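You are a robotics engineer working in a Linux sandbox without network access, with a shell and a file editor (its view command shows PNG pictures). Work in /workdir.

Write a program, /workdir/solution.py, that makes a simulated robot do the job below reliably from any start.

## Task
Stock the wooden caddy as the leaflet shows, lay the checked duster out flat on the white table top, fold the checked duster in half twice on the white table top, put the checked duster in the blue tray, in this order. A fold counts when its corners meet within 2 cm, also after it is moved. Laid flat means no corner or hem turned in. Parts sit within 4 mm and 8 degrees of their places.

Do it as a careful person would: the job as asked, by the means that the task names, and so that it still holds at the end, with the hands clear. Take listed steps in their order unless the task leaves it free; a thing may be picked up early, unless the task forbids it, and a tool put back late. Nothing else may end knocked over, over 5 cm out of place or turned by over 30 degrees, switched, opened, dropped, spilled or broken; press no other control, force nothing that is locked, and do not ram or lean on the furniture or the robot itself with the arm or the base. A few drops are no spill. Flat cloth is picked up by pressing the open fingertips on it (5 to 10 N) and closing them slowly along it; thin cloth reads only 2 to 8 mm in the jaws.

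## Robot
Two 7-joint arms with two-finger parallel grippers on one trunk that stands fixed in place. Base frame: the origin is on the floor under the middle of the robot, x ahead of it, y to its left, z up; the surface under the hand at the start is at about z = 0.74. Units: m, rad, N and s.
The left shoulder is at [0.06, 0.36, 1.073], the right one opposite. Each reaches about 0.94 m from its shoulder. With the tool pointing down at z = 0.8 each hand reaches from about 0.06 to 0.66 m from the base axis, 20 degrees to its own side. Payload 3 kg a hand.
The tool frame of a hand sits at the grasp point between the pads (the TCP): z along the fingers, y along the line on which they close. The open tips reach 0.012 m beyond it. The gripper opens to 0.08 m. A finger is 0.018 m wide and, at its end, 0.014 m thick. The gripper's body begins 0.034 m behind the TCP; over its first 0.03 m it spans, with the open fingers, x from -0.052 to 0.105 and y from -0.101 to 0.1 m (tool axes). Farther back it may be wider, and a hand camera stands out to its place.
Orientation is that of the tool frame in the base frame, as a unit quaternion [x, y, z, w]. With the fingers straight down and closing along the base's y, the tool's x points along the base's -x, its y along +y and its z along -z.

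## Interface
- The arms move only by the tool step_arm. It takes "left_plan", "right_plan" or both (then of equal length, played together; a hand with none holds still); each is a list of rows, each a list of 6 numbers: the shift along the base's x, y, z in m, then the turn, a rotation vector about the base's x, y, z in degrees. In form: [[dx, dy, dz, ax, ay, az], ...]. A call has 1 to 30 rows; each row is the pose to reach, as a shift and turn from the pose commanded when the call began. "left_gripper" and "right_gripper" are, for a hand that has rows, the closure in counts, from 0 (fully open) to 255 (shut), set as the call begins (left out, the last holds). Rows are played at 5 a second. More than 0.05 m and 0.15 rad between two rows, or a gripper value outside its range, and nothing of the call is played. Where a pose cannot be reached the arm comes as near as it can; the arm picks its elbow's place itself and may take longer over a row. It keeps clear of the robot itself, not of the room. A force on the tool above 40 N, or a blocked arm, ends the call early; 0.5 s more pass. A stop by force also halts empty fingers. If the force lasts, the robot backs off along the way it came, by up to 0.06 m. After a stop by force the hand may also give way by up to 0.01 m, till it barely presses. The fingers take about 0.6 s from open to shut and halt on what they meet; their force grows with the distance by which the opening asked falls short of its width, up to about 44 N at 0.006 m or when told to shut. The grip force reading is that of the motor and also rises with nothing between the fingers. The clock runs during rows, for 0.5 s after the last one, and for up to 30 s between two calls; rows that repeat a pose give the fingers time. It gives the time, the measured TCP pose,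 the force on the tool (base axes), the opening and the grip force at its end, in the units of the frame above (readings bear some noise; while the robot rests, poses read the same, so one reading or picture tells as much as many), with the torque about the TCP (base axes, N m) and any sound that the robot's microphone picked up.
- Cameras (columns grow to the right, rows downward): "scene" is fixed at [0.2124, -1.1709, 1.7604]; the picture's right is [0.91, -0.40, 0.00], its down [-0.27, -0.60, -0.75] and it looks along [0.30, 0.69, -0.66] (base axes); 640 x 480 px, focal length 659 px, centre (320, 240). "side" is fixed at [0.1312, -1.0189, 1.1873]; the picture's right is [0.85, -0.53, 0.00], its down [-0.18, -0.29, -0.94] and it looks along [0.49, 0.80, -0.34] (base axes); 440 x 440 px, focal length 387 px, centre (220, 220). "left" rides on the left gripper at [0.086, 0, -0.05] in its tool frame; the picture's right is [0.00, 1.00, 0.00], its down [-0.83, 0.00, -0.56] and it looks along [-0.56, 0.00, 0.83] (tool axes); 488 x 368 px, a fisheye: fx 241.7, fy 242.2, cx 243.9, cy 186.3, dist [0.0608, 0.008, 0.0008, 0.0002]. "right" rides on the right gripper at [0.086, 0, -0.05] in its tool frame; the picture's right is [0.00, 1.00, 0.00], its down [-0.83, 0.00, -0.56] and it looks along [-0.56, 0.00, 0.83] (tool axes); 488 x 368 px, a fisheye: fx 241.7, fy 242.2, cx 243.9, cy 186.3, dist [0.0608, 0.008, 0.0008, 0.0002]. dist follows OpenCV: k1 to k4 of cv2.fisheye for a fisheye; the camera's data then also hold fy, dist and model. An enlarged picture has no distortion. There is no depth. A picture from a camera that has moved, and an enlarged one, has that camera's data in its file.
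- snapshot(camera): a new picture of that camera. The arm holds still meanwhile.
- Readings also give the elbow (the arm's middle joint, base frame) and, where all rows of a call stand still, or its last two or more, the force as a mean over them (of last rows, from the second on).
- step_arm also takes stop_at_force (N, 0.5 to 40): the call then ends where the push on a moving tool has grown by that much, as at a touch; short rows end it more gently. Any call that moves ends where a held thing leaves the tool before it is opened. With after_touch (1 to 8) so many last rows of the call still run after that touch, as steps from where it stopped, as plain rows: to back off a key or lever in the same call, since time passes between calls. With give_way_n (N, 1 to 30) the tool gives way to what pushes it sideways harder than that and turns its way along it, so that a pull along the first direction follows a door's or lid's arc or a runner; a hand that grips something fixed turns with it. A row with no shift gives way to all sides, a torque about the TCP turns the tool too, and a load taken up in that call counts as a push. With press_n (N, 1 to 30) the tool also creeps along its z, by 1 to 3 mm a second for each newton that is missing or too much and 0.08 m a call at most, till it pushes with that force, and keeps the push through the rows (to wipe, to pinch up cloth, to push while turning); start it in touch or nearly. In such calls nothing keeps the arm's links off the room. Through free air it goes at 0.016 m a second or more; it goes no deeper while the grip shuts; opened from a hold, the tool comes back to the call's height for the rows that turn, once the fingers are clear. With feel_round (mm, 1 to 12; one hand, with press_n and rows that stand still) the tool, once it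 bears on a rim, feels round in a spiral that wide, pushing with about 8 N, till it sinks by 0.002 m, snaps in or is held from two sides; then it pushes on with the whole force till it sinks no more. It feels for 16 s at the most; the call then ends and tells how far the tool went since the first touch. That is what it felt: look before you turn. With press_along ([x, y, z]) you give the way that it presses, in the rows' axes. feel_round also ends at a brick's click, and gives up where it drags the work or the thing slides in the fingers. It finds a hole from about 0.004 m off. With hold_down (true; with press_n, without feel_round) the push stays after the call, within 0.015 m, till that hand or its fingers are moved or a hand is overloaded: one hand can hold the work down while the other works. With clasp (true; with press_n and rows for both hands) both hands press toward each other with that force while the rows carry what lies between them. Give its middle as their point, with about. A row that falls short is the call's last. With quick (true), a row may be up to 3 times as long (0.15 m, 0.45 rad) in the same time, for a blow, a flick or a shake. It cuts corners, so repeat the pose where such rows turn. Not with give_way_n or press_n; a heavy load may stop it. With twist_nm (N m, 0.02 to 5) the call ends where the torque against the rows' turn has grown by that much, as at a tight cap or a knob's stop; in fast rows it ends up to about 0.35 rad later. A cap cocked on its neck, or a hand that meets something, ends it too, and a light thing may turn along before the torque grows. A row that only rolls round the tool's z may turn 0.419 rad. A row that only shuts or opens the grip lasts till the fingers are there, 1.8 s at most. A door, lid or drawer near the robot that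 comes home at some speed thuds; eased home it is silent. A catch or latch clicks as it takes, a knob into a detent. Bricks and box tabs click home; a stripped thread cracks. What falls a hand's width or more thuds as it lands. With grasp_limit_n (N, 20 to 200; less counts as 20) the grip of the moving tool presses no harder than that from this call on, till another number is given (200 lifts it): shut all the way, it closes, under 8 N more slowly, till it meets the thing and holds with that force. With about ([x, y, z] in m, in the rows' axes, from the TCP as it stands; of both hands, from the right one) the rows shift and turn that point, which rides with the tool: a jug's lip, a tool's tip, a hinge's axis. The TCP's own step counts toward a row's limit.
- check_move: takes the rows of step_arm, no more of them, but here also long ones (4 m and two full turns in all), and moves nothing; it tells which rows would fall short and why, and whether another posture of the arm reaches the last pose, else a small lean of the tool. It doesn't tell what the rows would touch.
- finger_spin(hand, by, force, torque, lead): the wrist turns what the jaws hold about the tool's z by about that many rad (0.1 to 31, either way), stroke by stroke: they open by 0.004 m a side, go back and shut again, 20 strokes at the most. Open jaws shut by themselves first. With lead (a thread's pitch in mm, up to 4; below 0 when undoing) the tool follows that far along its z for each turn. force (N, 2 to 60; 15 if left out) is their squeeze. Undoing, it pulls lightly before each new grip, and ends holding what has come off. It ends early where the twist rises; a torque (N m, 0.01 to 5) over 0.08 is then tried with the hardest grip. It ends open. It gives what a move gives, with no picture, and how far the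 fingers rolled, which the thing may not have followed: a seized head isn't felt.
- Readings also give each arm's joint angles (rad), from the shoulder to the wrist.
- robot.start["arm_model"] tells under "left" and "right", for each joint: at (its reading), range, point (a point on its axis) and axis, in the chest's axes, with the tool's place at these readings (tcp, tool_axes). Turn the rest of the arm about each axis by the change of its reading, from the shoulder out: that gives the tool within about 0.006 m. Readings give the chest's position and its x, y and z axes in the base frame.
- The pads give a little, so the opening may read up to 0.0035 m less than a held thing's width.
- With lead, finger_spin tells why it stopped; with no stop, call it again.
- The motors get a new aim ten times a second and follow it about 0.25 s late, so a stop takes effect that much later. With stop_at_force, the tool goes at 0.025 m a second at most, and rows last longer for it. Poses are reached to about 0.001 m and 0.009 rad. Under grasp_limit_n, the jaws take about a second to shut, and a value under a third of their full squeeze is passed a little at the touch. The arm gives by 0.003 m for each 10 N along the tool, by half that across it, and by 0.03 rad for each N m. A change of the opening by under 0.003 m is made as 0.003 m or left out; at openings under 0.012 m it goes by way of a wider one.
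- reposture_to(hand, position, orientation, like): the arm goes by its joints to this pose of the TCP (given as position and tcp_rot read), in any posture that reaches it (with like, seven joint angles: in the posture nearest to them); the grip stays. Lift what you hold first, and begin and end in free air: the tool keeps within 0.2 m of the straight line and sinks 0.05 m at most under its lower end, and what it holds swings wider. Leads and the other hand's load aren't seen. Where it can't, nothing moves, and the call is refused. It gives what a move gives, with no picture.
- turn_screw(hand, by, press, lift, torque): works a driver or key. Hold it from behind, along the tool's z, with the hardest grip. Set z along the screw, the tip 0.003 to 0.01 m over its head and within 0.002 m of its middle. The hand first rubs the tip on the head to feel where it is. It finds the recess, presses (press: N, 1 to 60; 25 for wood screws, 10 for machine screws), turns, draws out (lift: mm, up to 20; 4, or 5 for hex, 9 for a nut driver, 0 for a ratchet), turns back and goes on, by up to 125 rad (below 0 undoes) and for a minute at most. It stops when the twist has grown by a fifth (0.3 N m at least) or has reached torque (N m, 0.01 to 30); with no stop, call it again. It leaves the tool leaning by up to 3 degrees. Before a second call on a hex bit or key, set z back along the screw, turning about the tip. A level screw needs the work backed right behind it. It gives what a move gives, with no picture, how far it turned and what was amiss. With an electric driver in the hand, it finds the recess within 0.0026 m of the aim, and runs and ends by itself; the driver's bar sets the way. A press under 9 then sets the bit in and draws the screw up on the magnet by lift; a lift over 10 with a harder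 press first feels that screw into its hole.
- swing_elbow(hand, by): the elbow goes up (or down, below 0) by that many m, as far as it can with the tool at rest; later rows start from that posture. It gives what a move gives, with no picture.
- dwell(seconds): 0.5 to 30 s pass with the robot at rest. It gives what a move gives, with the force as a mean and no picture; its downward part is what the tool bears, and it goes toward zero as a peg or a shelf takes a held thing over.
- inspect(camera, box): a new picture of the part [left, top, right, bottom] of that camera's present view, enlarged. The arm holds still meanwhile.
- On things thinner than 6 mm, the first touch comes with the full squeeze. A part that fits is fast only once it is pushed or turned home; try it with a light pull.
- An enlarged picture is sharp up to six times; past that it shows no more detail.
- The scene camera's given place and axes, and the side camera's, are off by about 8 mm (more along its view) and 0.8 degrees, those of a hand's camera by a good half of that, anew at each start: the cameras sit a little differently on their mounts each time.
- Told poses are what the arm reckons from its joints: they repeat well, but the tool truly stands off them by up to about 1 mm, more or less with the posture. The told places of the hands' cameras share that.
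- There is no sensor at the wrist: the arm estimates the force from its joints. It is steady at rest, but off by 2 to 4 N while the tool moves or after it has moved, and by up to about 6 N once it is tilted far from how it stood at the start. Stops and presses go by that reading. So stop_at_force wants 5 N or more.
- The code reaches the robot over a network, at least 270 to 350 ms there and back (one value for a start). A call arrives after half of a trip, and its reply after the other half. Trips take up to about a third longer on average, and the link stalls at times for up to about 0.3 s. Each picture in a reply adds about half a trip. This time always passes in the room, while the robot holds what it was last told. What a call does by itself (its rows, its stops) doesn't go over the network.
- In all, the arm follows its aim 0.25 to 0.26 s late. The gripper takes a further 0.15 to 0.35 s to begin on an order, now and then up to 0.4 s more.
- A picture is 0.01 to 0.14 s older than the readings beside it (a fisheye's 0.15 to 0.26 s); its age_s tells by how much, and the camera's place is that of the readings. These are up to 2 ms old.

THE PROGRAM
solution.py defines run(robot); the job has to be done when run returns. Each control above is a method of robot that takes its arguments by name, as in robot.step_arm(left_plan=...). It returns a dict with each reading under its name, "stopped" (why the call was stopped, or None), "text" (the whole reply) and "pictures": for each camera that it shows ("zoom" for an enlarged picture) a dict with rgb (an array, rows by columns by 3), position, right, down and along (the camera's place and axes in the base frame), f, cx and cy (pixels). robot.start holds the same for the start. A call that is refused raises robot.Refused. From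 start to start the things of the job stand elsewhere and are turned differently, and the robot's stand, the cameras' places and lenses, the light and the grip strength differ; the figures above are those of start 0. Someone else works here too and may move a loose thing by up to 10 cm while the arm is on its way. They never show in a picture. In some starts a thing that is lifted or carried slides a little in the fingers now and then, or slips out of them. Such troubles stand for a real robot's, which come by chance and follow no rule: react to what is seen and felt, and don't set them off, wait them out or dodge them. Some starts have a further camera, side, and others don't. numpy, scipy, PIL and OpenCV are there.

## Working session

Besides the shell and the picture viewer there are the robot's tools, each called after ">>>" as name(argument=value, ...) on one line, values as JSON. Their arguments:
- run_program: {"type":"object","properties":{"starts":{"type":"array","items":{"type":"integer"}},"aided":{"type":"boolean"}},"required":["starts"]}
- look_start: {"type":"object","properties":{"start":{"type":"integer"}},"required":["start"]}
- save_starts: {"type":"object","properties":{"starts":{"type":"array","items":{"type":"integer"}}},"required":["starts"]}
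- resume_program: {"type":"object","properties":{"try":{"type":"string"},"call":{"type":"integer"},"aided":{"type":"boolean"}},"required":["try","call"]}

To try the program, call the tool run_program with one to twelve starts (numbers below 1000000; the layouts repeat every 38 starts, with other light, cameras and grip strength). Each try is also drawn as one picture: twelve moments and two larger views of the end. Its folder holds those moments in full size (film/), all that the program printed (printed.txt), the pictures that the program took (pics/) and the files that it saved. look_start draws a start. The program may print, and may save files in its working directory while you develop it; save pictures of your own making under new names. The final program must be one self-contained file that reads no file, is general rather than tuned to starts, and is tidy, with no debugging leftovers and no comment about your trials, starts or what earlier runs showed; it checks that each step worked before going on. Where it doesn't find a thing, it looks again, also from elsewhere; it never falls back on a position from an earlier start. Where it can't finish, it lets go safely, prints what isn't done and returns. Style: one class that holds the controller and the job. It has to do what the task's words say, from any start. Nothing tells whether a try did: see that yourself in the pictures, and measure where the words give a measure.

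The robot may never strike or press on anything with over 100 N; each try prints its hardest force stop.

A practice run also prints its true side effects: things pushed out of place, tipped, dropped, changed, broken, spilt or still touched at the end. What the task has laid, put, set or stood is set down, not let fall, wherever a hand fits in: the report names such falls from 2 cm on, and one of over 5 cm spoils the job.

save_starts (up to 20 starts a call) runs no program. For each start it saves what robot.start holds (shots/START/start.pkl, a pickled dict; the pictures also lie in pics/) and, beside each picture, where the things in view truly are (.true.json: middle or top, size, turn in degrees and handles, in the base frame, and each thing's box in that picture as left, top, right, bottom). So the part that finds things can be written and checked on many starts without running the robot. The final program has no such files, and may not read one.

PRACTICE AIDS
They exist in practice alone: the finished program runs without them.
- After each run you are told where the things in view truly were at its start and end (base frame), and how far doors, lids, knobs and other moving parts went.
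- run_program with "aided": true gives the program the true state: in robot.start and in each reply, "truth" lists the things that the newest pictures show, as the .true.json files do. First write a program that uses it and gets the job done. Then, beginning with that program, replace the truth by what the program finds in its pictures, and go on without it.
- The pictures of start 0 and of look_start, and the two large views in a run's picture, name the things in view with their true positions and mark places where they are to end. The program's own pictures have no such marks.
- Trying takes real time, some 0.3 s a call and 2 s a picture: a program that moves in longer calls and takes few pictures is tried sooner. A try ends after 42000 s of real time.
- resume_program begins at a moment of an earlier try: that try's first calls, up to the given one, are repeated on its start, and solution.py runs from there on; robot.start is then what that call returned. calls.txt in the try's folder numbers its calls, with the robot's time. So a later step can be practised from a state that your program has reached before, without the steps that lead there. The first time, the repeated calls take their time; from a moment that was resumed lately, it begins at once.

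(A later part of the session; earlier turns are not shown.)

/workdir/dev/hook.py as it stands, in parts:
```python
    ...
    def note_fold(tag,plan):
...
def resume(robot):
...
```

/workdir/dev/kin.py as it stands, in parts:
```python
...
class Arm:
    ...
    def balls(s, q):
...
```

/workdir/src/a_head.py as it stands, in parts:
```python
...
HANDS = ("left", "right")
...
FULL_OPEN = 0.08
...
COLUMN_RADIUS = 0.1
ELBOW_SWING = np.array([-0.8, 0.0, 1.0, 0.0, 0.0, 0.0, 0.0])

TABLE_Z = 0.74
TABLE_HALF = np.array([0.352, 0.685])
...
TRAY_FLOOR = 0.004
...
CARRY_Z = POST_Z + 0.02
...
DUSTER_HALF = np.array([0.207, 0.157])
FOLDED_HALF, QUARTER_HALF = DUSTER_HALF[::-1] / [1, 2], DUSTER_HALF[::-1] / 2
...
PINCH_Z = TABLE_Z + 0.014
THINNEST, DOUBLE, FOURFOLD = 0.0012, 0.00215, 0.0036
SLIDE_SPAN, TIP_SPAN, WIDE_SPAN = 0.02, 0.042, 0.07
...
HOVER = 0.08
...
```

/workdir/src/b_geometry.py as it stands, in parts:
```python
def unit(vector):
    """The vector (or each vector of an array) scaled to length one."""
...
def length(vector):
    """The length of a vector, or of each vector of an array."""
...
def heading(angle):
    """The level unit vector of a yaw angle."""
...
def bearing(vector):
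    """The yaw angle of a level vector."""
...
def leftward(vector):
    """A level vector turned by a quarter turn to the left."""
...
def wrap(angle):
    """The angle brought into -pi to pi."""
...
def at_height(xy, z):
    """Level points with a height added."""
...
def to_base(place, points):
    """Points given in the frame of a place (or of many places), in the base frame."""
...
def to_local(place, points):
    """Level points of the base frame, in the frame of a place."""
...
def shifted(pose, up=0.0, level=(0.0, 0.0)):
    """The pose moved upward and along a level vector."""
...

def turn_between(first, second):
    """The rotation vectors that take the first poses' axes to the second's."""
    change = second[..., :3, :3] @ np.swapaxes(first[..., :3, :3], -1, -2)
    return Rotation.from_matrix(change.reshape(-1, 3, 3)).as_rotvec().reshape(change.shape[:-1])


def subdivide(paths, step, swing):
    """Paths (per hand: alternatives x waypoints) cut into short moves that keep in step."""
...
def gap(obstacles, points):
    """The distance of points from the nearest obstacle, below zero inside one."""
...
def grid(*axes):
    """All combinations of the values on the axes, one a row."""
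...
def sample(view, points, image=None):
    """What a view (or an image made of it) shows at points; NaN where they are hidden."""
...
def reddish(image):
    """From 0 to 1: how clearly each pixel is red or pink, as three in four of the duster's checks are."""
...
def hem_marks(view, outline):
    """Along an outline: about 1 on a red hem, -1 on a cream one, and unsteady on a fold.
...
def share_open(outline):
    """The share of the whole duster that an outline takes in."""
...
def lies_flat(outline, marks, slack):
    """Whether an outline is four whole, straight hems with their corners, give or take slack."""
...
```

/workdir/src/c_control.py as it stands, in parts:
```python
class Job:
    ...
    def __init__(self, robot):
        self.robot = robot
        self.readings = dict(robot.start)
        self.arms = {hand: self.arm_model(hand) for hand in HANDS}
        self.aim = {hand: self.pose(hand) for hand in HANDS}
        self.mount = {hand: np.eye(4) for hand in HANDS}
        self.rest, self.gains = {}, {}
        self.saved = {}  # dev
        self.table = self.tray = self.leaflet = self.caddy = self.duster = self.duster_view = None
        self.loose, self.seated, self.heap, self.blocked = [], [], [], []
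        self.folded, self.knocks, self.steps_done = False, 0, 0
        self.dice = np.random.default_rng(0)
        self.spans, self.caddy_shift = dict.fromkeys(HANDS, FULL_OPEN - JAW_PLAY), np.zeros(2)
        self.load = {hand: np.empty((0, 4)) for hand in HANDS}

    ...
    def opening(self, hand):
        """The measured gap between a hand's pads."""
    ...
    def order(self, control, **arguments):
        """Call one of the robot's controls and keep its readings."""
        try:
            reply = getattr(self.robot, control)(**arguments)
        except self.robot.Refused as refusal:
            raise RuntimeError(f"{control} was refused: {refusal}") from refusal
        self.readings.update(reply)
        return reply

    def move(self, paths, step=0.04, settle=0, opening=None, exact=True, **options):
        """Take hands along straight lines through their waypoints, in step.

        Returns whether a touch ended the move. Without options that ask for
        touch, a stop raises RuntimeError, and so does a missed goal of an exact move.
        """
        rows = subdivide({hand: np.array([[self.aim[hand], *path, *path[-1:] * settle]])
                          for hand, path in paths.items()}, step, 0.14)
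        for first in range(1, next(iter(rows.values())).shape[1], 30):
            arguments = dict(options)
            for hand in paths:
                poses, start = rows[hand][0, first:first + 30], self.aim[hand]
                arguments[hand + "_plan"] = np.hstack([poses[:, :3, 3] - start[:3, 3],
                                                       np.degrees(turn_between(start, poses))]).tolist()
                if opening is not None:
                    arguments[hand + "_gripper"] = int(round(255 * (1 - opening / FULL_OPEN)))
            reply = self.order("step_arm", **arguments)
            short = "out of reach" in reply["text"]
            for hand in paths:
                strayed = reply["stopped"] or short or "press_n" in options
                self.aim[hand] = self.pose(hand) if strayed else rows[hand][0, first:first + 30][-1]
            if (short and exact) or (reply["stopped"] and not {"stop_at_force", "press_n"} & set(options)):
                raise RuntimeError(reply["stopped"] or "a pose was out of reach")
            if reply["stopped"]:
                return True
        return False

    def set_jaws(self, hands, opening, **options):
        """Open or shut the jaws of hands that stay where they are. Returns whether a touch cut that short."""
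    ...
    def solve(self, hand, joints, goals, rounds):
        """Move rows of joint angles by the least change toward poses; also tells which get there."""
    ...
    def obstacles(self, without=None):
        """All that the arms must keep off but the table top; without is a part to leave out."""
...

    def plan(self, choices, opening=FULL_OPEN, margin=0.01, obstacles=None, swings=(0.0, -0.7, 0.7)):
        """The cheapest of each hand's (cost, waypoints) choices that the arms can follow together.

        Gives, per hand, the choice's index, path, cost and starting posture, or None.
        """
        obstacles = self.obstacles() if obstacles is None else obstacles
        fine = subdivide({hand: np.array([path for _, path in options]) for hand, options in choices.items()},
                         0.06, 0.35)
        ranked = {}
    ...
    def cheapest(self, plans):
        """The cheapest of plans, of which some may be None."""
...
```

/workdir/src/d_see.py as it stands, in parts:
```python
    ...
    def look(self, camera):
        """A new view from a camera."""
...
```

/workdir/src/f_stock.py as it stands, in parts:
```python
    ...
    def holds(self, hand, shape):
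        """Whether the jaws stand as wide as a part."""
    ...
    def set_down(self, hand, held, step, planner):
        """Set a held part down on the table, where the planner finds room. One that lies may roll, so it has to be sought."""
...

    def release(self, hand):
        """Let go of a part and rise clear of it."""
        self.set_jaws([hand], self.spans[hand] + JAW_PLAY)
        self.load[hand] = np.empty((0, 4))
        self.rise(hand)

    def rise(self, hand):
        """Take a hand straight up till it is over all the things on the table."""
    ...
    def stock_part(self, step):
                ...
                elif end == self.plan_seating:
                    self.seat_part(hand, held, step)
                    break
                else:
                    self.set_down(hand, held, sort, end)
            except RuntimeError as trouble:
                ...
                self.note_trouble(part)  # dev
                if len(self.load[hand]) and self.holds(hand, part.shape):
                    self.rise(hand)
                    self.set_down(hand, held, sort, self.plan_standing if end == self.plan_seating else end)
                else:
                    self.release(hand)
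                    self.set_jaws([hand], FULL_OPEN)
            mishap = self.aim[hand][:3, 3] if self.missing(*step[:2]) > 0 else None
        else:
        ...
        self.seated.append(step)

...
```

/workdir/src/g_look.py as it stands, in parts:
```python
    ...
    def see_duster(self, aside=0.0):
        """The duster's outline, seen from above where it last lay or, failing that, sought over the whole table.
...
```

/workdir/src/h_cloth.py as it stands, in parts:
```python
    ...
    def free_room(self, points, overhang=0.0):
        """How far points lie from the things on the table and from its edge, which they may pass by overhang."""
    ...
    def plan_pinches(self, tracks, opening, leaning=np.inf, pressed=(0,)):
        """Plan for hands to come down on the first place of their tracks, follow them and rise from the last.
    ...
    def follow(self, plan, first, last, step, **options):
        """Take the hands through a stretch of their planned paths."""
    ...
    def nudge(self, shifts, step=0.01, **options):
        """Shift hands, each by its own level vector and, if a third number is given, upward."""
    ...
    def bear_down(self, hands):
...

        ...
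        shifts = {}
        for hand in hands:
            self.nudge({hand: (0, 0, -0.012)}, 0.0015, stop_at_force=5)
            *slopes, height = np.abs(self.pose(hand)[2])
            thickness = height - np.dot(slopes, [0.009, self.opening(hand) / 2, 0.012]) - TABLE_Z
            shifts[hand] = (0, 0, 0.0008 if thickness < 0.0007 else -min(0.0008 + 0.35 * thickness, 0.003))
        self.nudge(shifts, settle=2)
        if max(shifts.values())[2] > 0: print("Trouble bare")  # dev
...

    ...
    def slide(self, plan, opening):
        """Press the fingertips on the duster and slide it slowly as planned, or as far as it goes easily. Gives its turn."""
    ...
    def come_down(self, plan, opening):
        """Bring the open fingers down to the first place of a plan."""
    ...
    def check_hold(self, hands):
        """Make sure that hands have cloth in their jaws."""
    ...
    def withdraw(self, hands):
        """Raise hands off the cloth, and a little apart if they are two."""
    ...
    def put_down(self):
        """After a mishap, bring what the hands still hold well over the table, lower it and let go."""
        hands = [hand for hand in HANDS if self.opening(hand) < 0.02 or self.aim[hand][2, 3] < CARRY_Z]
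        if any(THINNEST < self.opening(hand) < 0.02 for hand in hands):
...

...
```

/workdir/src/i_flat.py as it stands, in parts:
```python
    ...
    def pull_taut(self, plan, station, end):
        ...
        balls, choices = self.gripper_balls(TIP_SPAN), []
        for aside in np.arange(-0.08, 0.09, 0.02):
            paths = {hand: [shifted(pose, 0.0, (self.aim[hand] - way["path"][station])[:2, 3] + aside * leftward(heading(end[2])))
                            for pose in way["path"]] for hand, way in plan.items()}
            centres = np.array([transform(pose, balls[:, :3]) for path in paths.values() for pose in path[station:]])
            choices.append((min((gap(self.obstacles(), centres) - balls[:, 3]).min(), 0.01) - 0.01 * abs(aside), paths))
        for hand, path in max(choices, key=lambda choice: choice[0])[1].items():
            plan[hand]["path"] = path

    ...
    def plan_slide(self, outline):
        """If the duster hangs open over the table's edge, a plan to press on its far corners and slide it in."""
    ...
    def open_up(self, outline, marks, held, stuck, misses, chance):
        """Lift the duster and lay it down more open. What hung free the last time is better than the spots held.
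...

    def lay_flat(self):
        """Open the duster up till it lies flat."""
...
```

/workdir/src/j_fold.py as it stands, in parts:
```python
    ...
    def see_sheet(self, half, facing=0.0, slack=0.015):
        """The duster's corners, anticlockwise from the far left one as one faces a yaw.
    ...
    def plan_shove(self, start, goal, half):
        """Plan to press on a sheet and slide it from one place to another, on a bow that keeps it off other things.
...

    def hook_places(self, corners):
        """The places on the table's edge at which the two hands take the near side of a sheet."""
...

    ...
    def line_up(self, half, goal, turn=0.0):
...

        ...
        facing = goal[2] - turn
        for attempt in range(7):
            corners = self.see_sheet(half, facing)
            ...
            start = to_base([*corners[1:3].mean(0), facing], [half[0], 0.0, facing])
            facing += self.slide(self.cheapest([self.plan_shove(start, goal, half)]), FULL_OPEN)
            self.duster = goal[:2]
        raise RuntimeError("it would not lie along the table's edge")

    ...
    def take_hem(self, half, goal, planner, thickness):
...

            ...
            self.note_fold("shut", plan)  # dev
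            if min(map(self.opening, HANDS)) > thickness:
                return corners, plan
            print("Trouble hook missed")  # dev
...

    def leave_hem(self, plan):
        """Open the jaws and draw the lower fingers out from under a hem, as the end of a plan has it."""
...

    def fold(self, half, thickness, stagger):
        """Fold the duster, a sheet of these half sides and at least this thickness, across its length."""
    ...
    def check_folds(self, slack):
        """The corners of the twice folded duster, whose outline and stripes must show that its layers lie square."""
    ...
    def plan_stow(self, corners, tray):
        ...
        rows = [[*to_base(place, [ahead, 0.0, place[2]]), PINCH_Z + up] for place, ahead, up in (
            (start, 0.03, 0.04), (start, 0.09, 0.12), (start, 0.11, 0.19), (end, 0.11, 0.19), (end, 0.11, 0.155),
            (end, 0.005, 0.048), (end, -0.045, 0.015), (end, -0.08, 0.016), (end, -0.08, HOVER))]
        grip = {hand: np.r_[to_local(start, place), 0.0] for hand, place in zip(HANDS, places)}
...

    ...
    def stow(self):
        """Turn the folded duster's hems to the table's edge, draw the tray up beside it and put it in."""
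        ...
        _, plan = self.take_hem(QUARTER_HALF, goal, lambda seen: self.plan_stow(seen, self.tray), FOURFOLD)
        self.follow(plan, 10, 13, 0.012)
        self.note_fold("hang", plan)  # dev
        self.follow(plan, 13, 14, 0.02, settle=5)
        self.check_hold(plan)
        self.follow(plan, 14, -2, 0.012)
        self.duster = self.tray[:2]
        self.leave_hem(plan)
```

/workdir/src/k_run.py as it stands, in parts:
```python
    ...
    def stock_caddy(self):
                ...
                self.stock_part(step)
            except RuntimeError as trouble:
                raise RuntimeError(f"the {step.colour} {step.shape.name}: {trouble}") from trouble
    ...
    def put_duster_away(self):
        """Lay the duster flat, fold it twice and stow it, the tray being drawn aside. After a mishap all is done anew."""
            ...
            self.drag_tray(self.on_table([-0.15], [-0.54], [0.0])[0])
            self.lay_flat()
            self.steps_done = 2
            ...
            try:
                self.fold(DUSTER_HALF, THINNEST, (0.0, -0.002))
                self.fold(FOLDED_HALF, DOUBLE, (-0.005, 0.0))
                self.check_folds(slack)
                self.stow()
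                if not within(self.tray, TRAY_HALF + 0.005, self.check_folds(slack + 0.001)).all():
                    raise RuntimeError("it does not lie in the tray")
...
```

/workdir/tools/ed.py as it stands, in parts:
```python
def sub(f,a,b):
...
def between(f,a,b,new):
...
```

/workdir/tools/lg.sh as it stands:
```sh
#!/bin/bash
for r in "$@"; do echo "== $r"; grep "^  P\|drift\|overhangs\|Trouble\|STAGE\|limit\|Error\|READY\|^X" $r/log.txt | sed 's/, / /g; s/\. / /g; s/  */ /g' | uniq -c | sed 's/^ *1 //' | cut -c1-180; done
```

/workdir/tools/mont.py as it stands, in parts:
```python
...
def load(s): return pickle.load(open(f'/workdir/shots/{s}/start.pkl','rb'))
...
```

```bash
cd /workdir && rm -rf src_112 && cp -r src src_112 && python3 - <<'E'
exec(open('tools/ed.py').read())
# slip: forget the load
sub('src/c_control.py','''        self.readings.update(reply)
        return reply
''','''        self.readings.update(reply)
        if "left the tool" in (reply.get("stopped") or ""):
            self.load = dict.fromkeys(HANDS, NO_LOAD)
        return reply
''')
sub('src/c_control.py','self.load = {hand: np.empty((0, 4)) for hand in HANDS}','self.load = dict.fromkeys(HANDS, NO_LOAD)')
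sub('src/f_stock.py','self.load[hand] = np.empty((0, 4))','self.load[hand] = NO_LOAD')
sub('src/a_head.py','''ELBOW_SWING =''','''NO_LOAD = np.empty((0, 4))
ELBOW_SWING =''')
sub('src/c_control.py','''            if reply["stopped"]:
                return True
        return False
''','''            if reply["stopped"] or short:
                break
        return bool(reply["stopped"])
''')
sub('src/f_stock.py','''                if len(self.load[hand]) and self.holds(hand, part.shape):
                    self.rise(hand)
                    self.set_down(hand, held, sort, self.plan_standing if end == self.plan_seating else end)
                else:
                    self.release(hand)
                    self.set_jaws([hand], FULL_OPEN)
''','''                self.empty_hand(hand, held, sort, plan)
''')
sub('src/f_stock.py','''    def release(self, hand):''','''    def empty_hand(self, hand, held, step, pick):
        """After a mishap, set a part that is still held on a free spot or else back where it was picked, and open the hand."""
        for planner in (self.plan_standing, self.plan_laying, lambda *_: pick):
            if len(self.load[hand]) and self.holds(hand, step.shape):
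                with suppress(RuntimeError):
                    self.rise(hand)
                    self.set_down(hand, held, step, planner)
        self.release(hand)
        self.set_jaws([hand], FULL_OPEN)

    def release(self, hand):''')
sub('src/c_control.py','''    def plan(self, choices,''','''    def can_follow(self, hand, path):
        """Whether an arm can go on from where it is through waypoints."""
        joints, able = self.joints(hand)[None], [True]
        for pose in subdivide({hand: np.array([[self.aim[hand], *path]])}, 0.06, 0.35)[hand][0, 1:]:
            if able[0]:
                joints, able = self.solve(hand, joints, pose[None], 3)
        return able[0]

    def plan(self, choices,''')
sub('src/i_flat.py','''            choices.append((min((gap(self.obstacles(), centres) - balls[:, 3]).min(), 0.01) - 0.01 * abs(aside), paths))
''','''            able = all(self.can_follow(hand, path[station + 1:-1]) for hand, path in paths.items())
            room = min((gap(self.obstacles(), centres) - balls[:, 3]).min(), 0.01)
            choices.append((room + 0.015 * able - 0.01 * length(shift), paths))
''')
sub('src/i_flat.py','''        for aside in np.arange(-0.08, 0.09, 0.02):
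            paths = {hand: [shifted(pose, 0.0, (self.aim[hand] - way["path"][station])[:2, 3] + aside * leftward(heading(end[2])))
''','''        for shift in to_base([0.0, 0.0, end[2]], grid([0.0, 0.03], np.arange(-0.08, 0.09, 0.02))):
            paths = {hand: [shifted(pose, 0.0, (self.aim[hand] - way["path"][station])[:2, 3] + shift)
''')
between('src/h_cloth.py','''        hands = [hand for hand in HANDS if self.opening(hand) < 0.02 or''','''        for hand in hands:
            with suppress''','''        hands = [hand for hand in HANDS if self.opening(hand) < 0.02 or self.aim[hand][2, 3] < CARRY_Z or len(self.load[hand])]
        if any(THINNEST < self.opening(hand) < 0.02 or len(self.load[hand]) for hand in hands):
            for up, aside in ((0.0, 0.0), (0.06, 0.0), (0.0, 0.1), (0.0, -0.1)):
                spots = np.array([self.aim[hand][:3, 3] for hand in hands])
                inward = max(0.2 - TABLE_HALF[0] - to_local(self.table, spots)[:, 0].max(), 0)
                with suppress(RuntimeError):
                    self.nudge(dict.fromkeys(hands, (0, 0, max(PINCH_Z + 0.01 - spots[:, 2].min(), 0))), exact=False)
                    self.nudge(dict.fromkeys(hands, to_base([0, 0, self.table[2]], [inward, aside, up])), 0.025)
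                    break
            spots = np.array([self.aim[hand][:3, 3] for hand in hands])
            low = PINCH_Z + 0.03 if self.free_room(spots[:, :2], 0.2).min() > 0.1 else CARRY_Z
            with suppress(RuntimeError):
                self.nudge(dict.fromkeys(hands, (0, 0, min(low - spots[:, 2].min(), 0))), 0.025)
''')
sub('src/h_cloth.py','self.nudge(shifts, settle=2)','self.nudge(shifts, settle=2, stop_at_force=40)')
between('src/i_flat.py','''    def lay_flat(self):''','''            except RuntimeError as trouble:''','''    def lay_flat(self, anew):
        """Open the duster up till it lies flat; if anew, it is laid out at least once."""
        held, misses, slides, share = [], 0, 0, 0.0
        for attempt in range(40):
            outline = self.see_duster()
            marks, inward = hem_marks(self.duster_view, outline), slides < 3 and self.plan_slide(outline)
            slides = slides + 1 if inward else 0
            if attempt >= anew and not inward and lies_flat(outline, marks, 0.0005 * max(attempt - 8, 0)):
                print("  flat True")  # dev
                return
            try:
                if inward:
                    print("  act sl")  # dev
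                    self.slide(inward, SLIDE_SPAN)
                    held = [spot + np.diff(inward["left"]["path"], axis=0)[1, :2, 3] for spot in held]
                else:
                    stuck, share = 0.7 < share_open(outline) < share + 0.03, share_open(outline)
                    self.open_up(outline, marks, held, stuck, misses, 2 * misses + min(0.04 * attempt ** 2, 8))
                    held, misses = [pose[:2, 3] for pose in self.aim.values() if pose[2, 3] < CARRY_Z + HOVER], 0
''')
sub('src/k_run.py','self.lay_flat()','self.lay_flat(anew=slack > 0.0015)')
sub('src/j_fold.py','''            facing += self.slide(self.cheapest([self.plan_shove(start, goal, half)]), FULL_OPEN)
''','''            way = np.r_[(goal - start)[:2], wrap(goal[2] - start[2])]
            plans = (self.plan_shove(start, start + share * way, half) for share in (1.0, 0.5, 0.25))
            facing += self.slide(self.cheapest(itertools.islice(filter(None, plans), 1)), FULL_OPEN)
''')
sub('src/j_fold.py','for attempt in range(7):','for attempt in range(9):')
# ironing
sub('src/j_fold.py','''    def hook_places(self, corners):''','''    def pat_down(self, corners, chosen, top):
        """Pat chosen corners of a sheet flat to the height top, working outward with the shut fingers: gripping curls them."""
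        for k in chosen:
            yaw = bearing(unit(corners[k] - corners[k - 1]) + unit(corners[k] - corners[k - 3]))
            tracks = [np.array([[*corners[k] - inset * heading(yaw), yaw + turn, top + 0.032] for inset in (0.036, 0.021, 0.006)])
                      for turn in np.arange(4) * np.pi / 4]
            with suppress(RuntimeError):
                plan = self.cheapest(self.plan_pinches({hand: track}, 0.0, pressed=()) for hand in HANDS for track in tracks)
                (hand, way), = plan.items()
                self.come_down(plan, 0.0)
                self.move({hand: [shifted(pose, down * (top - tip_height(pose, 0.014))) for pose in way["path"][1:-1] for down in (0.5, 1, 1, 0.2)]},
                          0.005, exact=False, stop_at_force=8)
                print("  pat", k, self.readings["stopped"])  # dev
                self.withdraw(plan)
                self.set_jaws(plan, FULL_OPEN)

    def hook_places(self, corners):''')
sub('src/h_cloth.py','''            *slopes, height = np.abs(self.pose(hand)[2])
            thickness = height - np.dot(slopes, [0.009, self.opening(hand) / 2, 0.012]) - TABLE_Z
''','''            thickness = tip_height(self.pose(hand), self.opening(hand) / 2) - TABLE_Z
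''')
sub('src/b_geometry.py','''def turn_between(first, second):''','''def tip_height(pose, reach):
    """How high the lowest edge is of the fingertips of a hand in a pose, which reach that far to either side."""
    return pose[2, 3] - np.abs(pose[2, :3]) @ [0.009, reach, 0.012]


def turn_between(first, second):''')
E
grep -n "def between" -A8 tools/ed.py; sed -n '/def put_down/,/def lay_track/p' src/h_cloth.py; sed -n '/def lay_flat/,$p' src/i_flat.py | tail -12
```

```text
3:def between(f,a,b,new):
4-    f='/workdir/'+f; s=open(f).read(); i=s.index(a); j=s.index(b,i) if b else len(s); open(f,'w').write(s[:i]+new+s[j:])
    def put_down(self):
        """After a mishap, bring what the hands still hold well over the table, lower it and let go."""
        hands = [hand for hand in HANDS if self.opening(hand) < 0.02 or self.aim[hand][2, 3] < CARRY_Z or len(self.load[hand])]
        if any(THINNEST < self.opening(hand) < 0.02 or len(self.load[hand]) for hand in hands):
            for up, aside in ((0.0, 0.0), (0.06, 0.0), (0.0, 0.1), (0.0, -0.1)):
                spots = np.array([self.aim[hand][:3, 3] for hand in hands])
                inward = max(0.2 - TABLE_HALF[0] - to_local(self.table, spots)[:, 0].max(), 0)
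                with suppress(RuntimeError):
                    self.nudge(dict.fromkeys(hands, (0, 0, max(PINCH_Z + 0.01 - spots[:, 2].min(), 0))), exact=False)
                    self.nudge(dict.fromkeys(hands, to_base([0, 0, self.table[2]], [inward, aside, up])), 0.025)
                    break
            spots = np.array([self.aim[hand][:3, 3] for hand in hands])
            low = PINCH_Z + 0.03 if self.free_room(spots[:, :2], 0.2).min() > 0.1 else CARRY_Z
            with suppress(RuntimeError):
                self.nudge(dict.fromkeys(hands, (0, 0, min(low - spots[:, 2].min(), 0))), 0.025)
        for hand in hands:
            with suppress(RuntimeError):
                self.let_go([hand], TIP_SPAN)

    def lay_track(self, hold, end, hang, kind, heights):
                    self.slide(inward, SLIDE_SPAN)
                    held = [spot + np.diff(inward["left"]["path"], axis=0)[1, :2, 3] for spot in held]
                else:
                    stuck, share = 0.7 < share_open(outline) < share + 0.03, share_open(outline)
                    self.open_up(outline, marks, held, stuck, misses, 2 * misses + min(0.04 * attempt ** 2, 8))
                    held, misses = [pose[:2, 3] for pose in self.aim.values() if pose[2, 3] < CARRY_Z + HOVER], 0
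            except RuntimeError as trouble:
                print(f"Trouble in laying the duster out: {trouble}")
                self.put_down()
                misses += 1
        raise RuntimeError("it would not lie flat")
```

```bash
cd /workdir && python3 - <<'E'
exec(open('tools/ed.py').read())
sub('src/j_fold.py','''            if min(map(self.opening, HANDS)) > thickness:
''','''            if min(map(self.opening, HANDS)) > thickness and (thickness < FOURFOLD or self.lifts_all(corners, plan)):
''')
sub('src/j_fold.py','''    def leave_hem(self, plan):''','''    def lifts_all(self, corners, plan):
        """Raise a hem a little, as planned, and see that no layer stays on the table. If one does, it is lowered again."""
        self.follow(plan, 10, 12, 0.012)
        patch = grid(np.arange(0.002, 0.024, 0.003), np.arange(-0.021, 0.022, 0.003))
        spots = at_height(to_base(self.hook_places(corners)[:, None], patch), TABLE_Z + 0.002)
        red = np.array([reddish(sample(self.look(hand), spots)) for hand in HANDS])
        print("X left", np.nanmean(red, 2).round(2).tolist(), np.isfinite(red).mean(2).round(2).tolist())  # dev
        if np.nansum(red - 0.25, (0, 2)).max() <= 0:
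            return True
        self.follow(plan, 10, 11, 0.008)
        return False

    def leave_hem(self, plan):''')
sub('src/j_fold.py','''            (start, 0.03, 0.04), (start, 0.09, 0.12), (start, 0.11, 0.19), (end, 0.11, 0.19), (end, 0.11, 0.155),
            (end, 0.005, 0.048),''','''            (start, 0.03, 0.04), (start, 0.058, 0.06), (start, 0.09, 0.12), (start, 0.11, 0.19), (end, 0.11, 0.19),
            (end, 0.11, 0.155), (end, 0.005, 0.048),''')
sub('src/j_fold.py','''        self.follow(plan, 10, 13, 0.012)
        self.note_fold("hang", plan)  # dev
        self.follow(plan, 13, 14, 0.02, settle=5)
        self.check_hold(plan)
        self.follow(plan, 14, -2, 0.012)
''','''        self.follow(plan, 12, 14, 0.012)
        self.note_fold("hang", plan)  # dev
        self.follow(plan, 14, 15, 0.02, settle=5)
        self.check_hold(plan)
        self.follow(plan, 15, -2, 0.012)
''')
sub('src/a_head.py','0.00215, 0.0036','0.00215, 0.0034')
sub('src/k_run.py','''                self.fold(DUSTER_HALF, THINNEST, (0.0, -0.002))
                self.fold(FOLDED_HALF, DOUBLE, (-0.005, 0.0))
                self.check_folds(slack)
                self.stow()
''','''                self.pat_down(DUSTER_HALF, range(4), TABLE_Z + 0.0025)
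                self.fold(DUSTER_HALF, THINNEST, (0.0, -0.002))
                self.pat_down(FOLDED_HALF[::-1], (0, 3), TABLE_Z + 0.0035)
                self.fold(FOLDED_HALF, DOUBLE, (-0.005, 0.0))
                self.pat_down(QUARTER_HALF, (0,), TABLE_Z + 0.005)
                self.check_folds(slack)
                self.stow()
                self.pat_down(QUARTER_HALF, (2,), TABLE_Z + TRAY_FLOOR + 0.005)
''')
sub('src/j_fold.py','''    def pat_down(self, corners, chosen, top):''','''    def pat_down(self, half, chosen, top):''')
sub('src/j_fold.py','''        for k in chosen:
''','''        corners = self.see_sheet(half, self.table[2], 0.02)
        for k in chosen:
''')
E
cat > dev/i2.py <<'E'
def run(robot):
    job=resume(robot); job.draw=0
    try:
        job.put_duster_away()
    except Exception: traceback.print_exc(file=sys.stdout)
E
python3 tools/states.py runs/112_start268:dust06 runs/112_start266:dust36 runs/112_start252:dust02 && tools/build.sh dev/hook.py dev/states.py dev/i2.py; grep -n TRAY_FLOOR src/*.py | cut -c1-120
```

```text
runs/112_start268 call 329
runs/112_start266 call 786
runs/112_start252 call 222
src/a_head.py:33:TRAY_FLOOR = 0.004
src/k_run.py:29:                self.pat_down(QUARTER_HALF, (2,), TABLE_Z + TRAY_FLOOR + 0.005)
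```

>>> resume_program(try="112_start268", call=329, aided=true)

```text
start 268: the program ran to its end; ended at 2191 s after 609 calls; force stops 0; side effects: none; picture: runs/114_start268/film.png
truly, at the start (base frame, m): wooden caddy middle [0.654, 0.505, 0.78], turned -78.0 degrees; white sleeving spool middle [0.438, 0.516, 0.762], turned -82.0 degrees; red sleeving spool middle [0.506, 0.689, 0.762], turned -5.0 degrees; yellow sleeving spool middle [0.484, 0.337, 0.762], turned 147.0 degrees; green sleeving spool middle [0.64, 0.674, 0.762], turned -92.0 degrees; blue terminal pot middle [0.64, 0.25, 0.764], turned -131.0 degrees; red terminal pot middle [0.447, 0.443, 0.764], turned -82.0 degrees; yellow terminal pot middle [0.745, 0.616, 0.764], turned -55.0 degrees; amber tape roll middle [0.373, 0.582, 0.749], turned -9.0 degrees; amber tape roll middle [0.5, 0.611, 0.749], turned 97.0 degrees; amber tape roll middle [0.526, 0.471, 0.749], turned 26.0 degrees; checked duster middle [0.682, 0.139, 0.765], its own corners [[0.567, 0.217, 0.741], [0.648, 0.151, 0.741], [0.817, 0.047, 0.743], [0.631, 0.052, 0.741]], 21% lying open; white table top top [0.785, 0.116, 0.74], turned -78.0 degrees; tray top [0.754, -0.284, 0.744], turned -69.0 degrees
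truly, at the end (base frame, m): wooden caddy middle [0.656, 0.504, 0.78], turned -81.0 degrees; white sleeving spool middle [0.676, 0.601, 0.78], turned -85.0 degrees; red sleeving spool middle [0.685, 0.54, 0.78], turned -137.0 degrees; yellow sleeving spool middle [0.695, 0.479, 0.78], turned 175.0 degrees; green sleeving spool middle [0.706, 0.419, 0.78], turned -114.0 degrees; blue terminal pot middle [0.614, 0.59, 0.77], turned -101.0 degrees; red terminal pot middle [0.622, 0.536, 0.77], turned -164.0 degrees; yellow terminal pot middle [0.632, 0.481, 0.77], turned 3.0 degrees; amber tape roll middle [0.639, 0.411, 0.805], turned -152.0 degrees; amber tape roll middle [0.639, 0.413, 0.786], turned 77.0 degrees; amber tape roll middle [0.638, 0.412, 0.767], turned 16.0 degrees; checked duster middle [0.636, -0.115, 0.748], its own corners [[0.591, -0.225, 0.762], [0.584, -0.229, 0.749], [0.585, -0.228, 0.75], [0.572, -0.222, 0.756]], 26% lying open; white table top top [0.785, 0.116, 0.74], turned -78.0 degrees; tray top [0.633, -0.116, 0.744], turned -78.0 degrees; blue tray middle [0.633, -0.116, 0.757], turned -78.0 degrees
solution.py:2473: RuntimeWarning: Mean of empty slice
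  print("X left", np.nanmean(red, 2).round(2).tolist(), np.isfinite(red).mean(2).round(2).tolist())  # dev
```

```bash
cd /workdir; python3 tools/sp.py runs/114*; python3 tools/hist.py runs/114*; grep "  pat\|^X\|Trouble\|weave" runs/114_start268/log.txt | cut -c1-150
```

```text
114_start268 
   F 2:z2,15 3:z2,10 4:z2,9 5:z2,10 HOOK 6:14/7z1,1 7:16/7z1,1 8:15/6z1,1 9:15/6z1,1 HOOK 10:<28z10,16> 11:<28z8,14> !askew 12:<28z8,14>
   F 23:z8,9 24:z7,7 25:z7,7 26:z7,8 HOOK 27:2/6z7,9 28:2/6z6,8 29:2/7z7,9 30:2/7z7,9 HOOK 31:<21z18,22> 32:<17z13,19> 33:<17z13,19> 34:<17z12,19> 35:<17z12,19> 36:<17z12,19> HOOK 37:<20z16,24> 38:<20z16,22>
114_start268  | 1:100F | 2:100 | 3:100 | 4:98 | 5:99 | 6:50 | 7:50 | 8:50 | 9:50 | 10:26 | 11:26 !askew | 12:26 tr | 13:19 tr | 14:24 tr | 15:27 tr | 16:28 tr | 17:44 H0.7in/37 | 18:52 H1.3in !bare/32 | 19:66 H2.6on/23 | 20:75 W2.3ou/26 | 21:77 sl | 22:98F | 23:98 | 24:98 | 25:98 | 26:98 | 27:50 | 28:50 | 29:51 | 30:50 | 31:26 | 32:26 | 33:26 | 34:26 | 35:27 | 36:27 | 37:26 | 38:26 stowed 20
  pat 0 None
  pat 1 None
  pat 2 None
  pat 3 None
  pat 0 None
  pat 3 None
  pat 0 None
  weave [np.float64(0.7819628092811182), np.float64(0.7486198839580495)]
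Trouble with the duster: its layers lie askew
Trouble bare
  pat 0 None
  pat 1 None
  pat 2 None
  pat 3 None
  pat 0 None
  pat 3 None
  pat 0 None
  weave [np.float64(0.9870815396560227), np.float64(0.9231492150038524)]
X left [[0.0, nan], [nan, 0.0]] [[1.0, 0.0], [0.0, 1.0]]
  pat 2 None
  weave [np.float64(0.9669915407986646), np.float64(0.8704089125203023)]
```

```bash
cd /workdir/tools && ./lg.sh ../runs/114_start268 | grep -v overhangs; R=0.22 python3 seq.py 4 400 114_start268 2 3 6 9 10 27 31 38
```

```text
== ../runs/114_start268
STAGE flat
 P start [[-9 153 10] [-8 -161 2] [405 162 1] [399 -154 1]] l [ 8 138 56.] w80.1 r [ 8 -142 56.] w79.8 draw 94
 P shut [[16 150 37] [17 -160 23] [402 153 1] [385 -159 1]] l [ 17 138 16.] w2.1 r [ 17 -142 17.] w2.4 draw 94
 drift [ -9.6884 -13.8435] -0.054 1.7662119
 P apex [[101 153 221] [97 -156 201] [309 147 1] [289 -165 1]] l [101 140 199.] w2.1 r [ 97 -139 195.] w2.4 draw 94
 P over [[295 143 32] [269 -166 18] [317 147 1] [296 -166 1]] l [295 130 10.] w2.1 r [ 271 -149 11.] w2.4 draw 94
 P start [[-9 4 -1] [-11 -2 0] [306 7 1] [304 -8 1]] l [ 8 -14 56.] w80.1 r [ 8 -188 56.] w79.4 draw 16
 P shut [[8 -6 45] [16 -3 33] [301 9 1] [301 -9 1]] l [ 17 -15 16.] w2.4 r [ 17 -188 16.] w2.4 draw 16
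 drift [-3.5271 1.2293] -0.003 1.7582321
 P apex [[121 -1 176] [124 0 162] [286 8 1] [287 -10 1]] l [125 -11 145.] w2.4 r [ 128 -184 148.] w2.4 draw 16
 P over [[259 4 41] [262 5 27] [296 10 1] [297 -10 1]] l [263 -6 10.] w2.4 r [ 269 -179 12.] w2.4 draw 16
Trouble with the duster: its layers lie askew
Trouble bare
STAGE flat
 P start [[-7 156 8] [-9 -158 3] [405 157 1] [400 -155 7]] l [ 8 137 56.] w80.1 r [ 8 -140 56.] w79.8 draw 98
 P shut [[17 154 32] [16 -155 32] [405 157 1] [400 -155 7]] l [ 18 137 16.] w1.8 r [ 17 -140 16.] w1.8 draw 98
 drift [8.1817 1.502 ] 0.008 1.7977704
 P apex [[97 154 214] [96 -154 213] [315 157 1] [313 -153 7]] l [ 97 138 199.] w1.8 r [ 96 -138 196.] w1.8 draw 98
 P over [[298 157 26] [300 -151 26] [317 157 1] [314 -153 7]] l [299 140 10.] w1.8 r [ 299 -136 10.] w1.8 draw 98
 P start [[-9 2 -4] [-9 -4 1] [304 1 7] [304 1 9]] l [ 8 -18 56.] w80.1 r [ 8 -184 56.] w80.1 draw 13
 P shut [[19 -2 19] [6 -8 45] [297 5 7] [298 3 9]] l [ 17 -17 16.] w3.2 r [ 17 -185 16.] w2.8 draw 13
 drift [-5.0683 2.3671] 0.013 1.7738335
 P apex [[127 0 148] [122 -7 177] [283 4 7] [284 3 8]] l [128 -16 145.] w3.2 r [ 130 -184 147.] w2.8 draw 13
 P over [[262 1 17] [258 -5 45] [300 0 9] [300 0 11]] l [264 -14 13.] w3.5 r [ 270 -181 12.] w2.8 draw 13
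READY
 P start [[-13 5 12] [2 0 19] [-5 -2 6] [-4 -3 4]] l [ 8 184 59.] w79.8 r [ 7 17 59.] w39.9 draw 13
 P shut [[14 7 45] [17 2 38] [16 1 34] [16 -2 29]] l [ 17 184 19.] w4.2 r [17 17 20.] w3.8 draw 13
X left [[0.0 nan] [nan 0.0]] [[1.0 0.0] [0.0 1.0]]
 P hang [[110 7 217] [111 1 209] [109 0 205] [109 -2 200]] l [110 184 190.] w4.2 r [110 16 191.] w3.8 draw 13
 P over [[114 -239 46] [115 -244 38] [112 -246 34] [112 -248 29]] l [114 -63 19.] w4.2 r [ 114 -229 20.] w4.6 draw 13
STAGE stowed 0.020149441679609904
```

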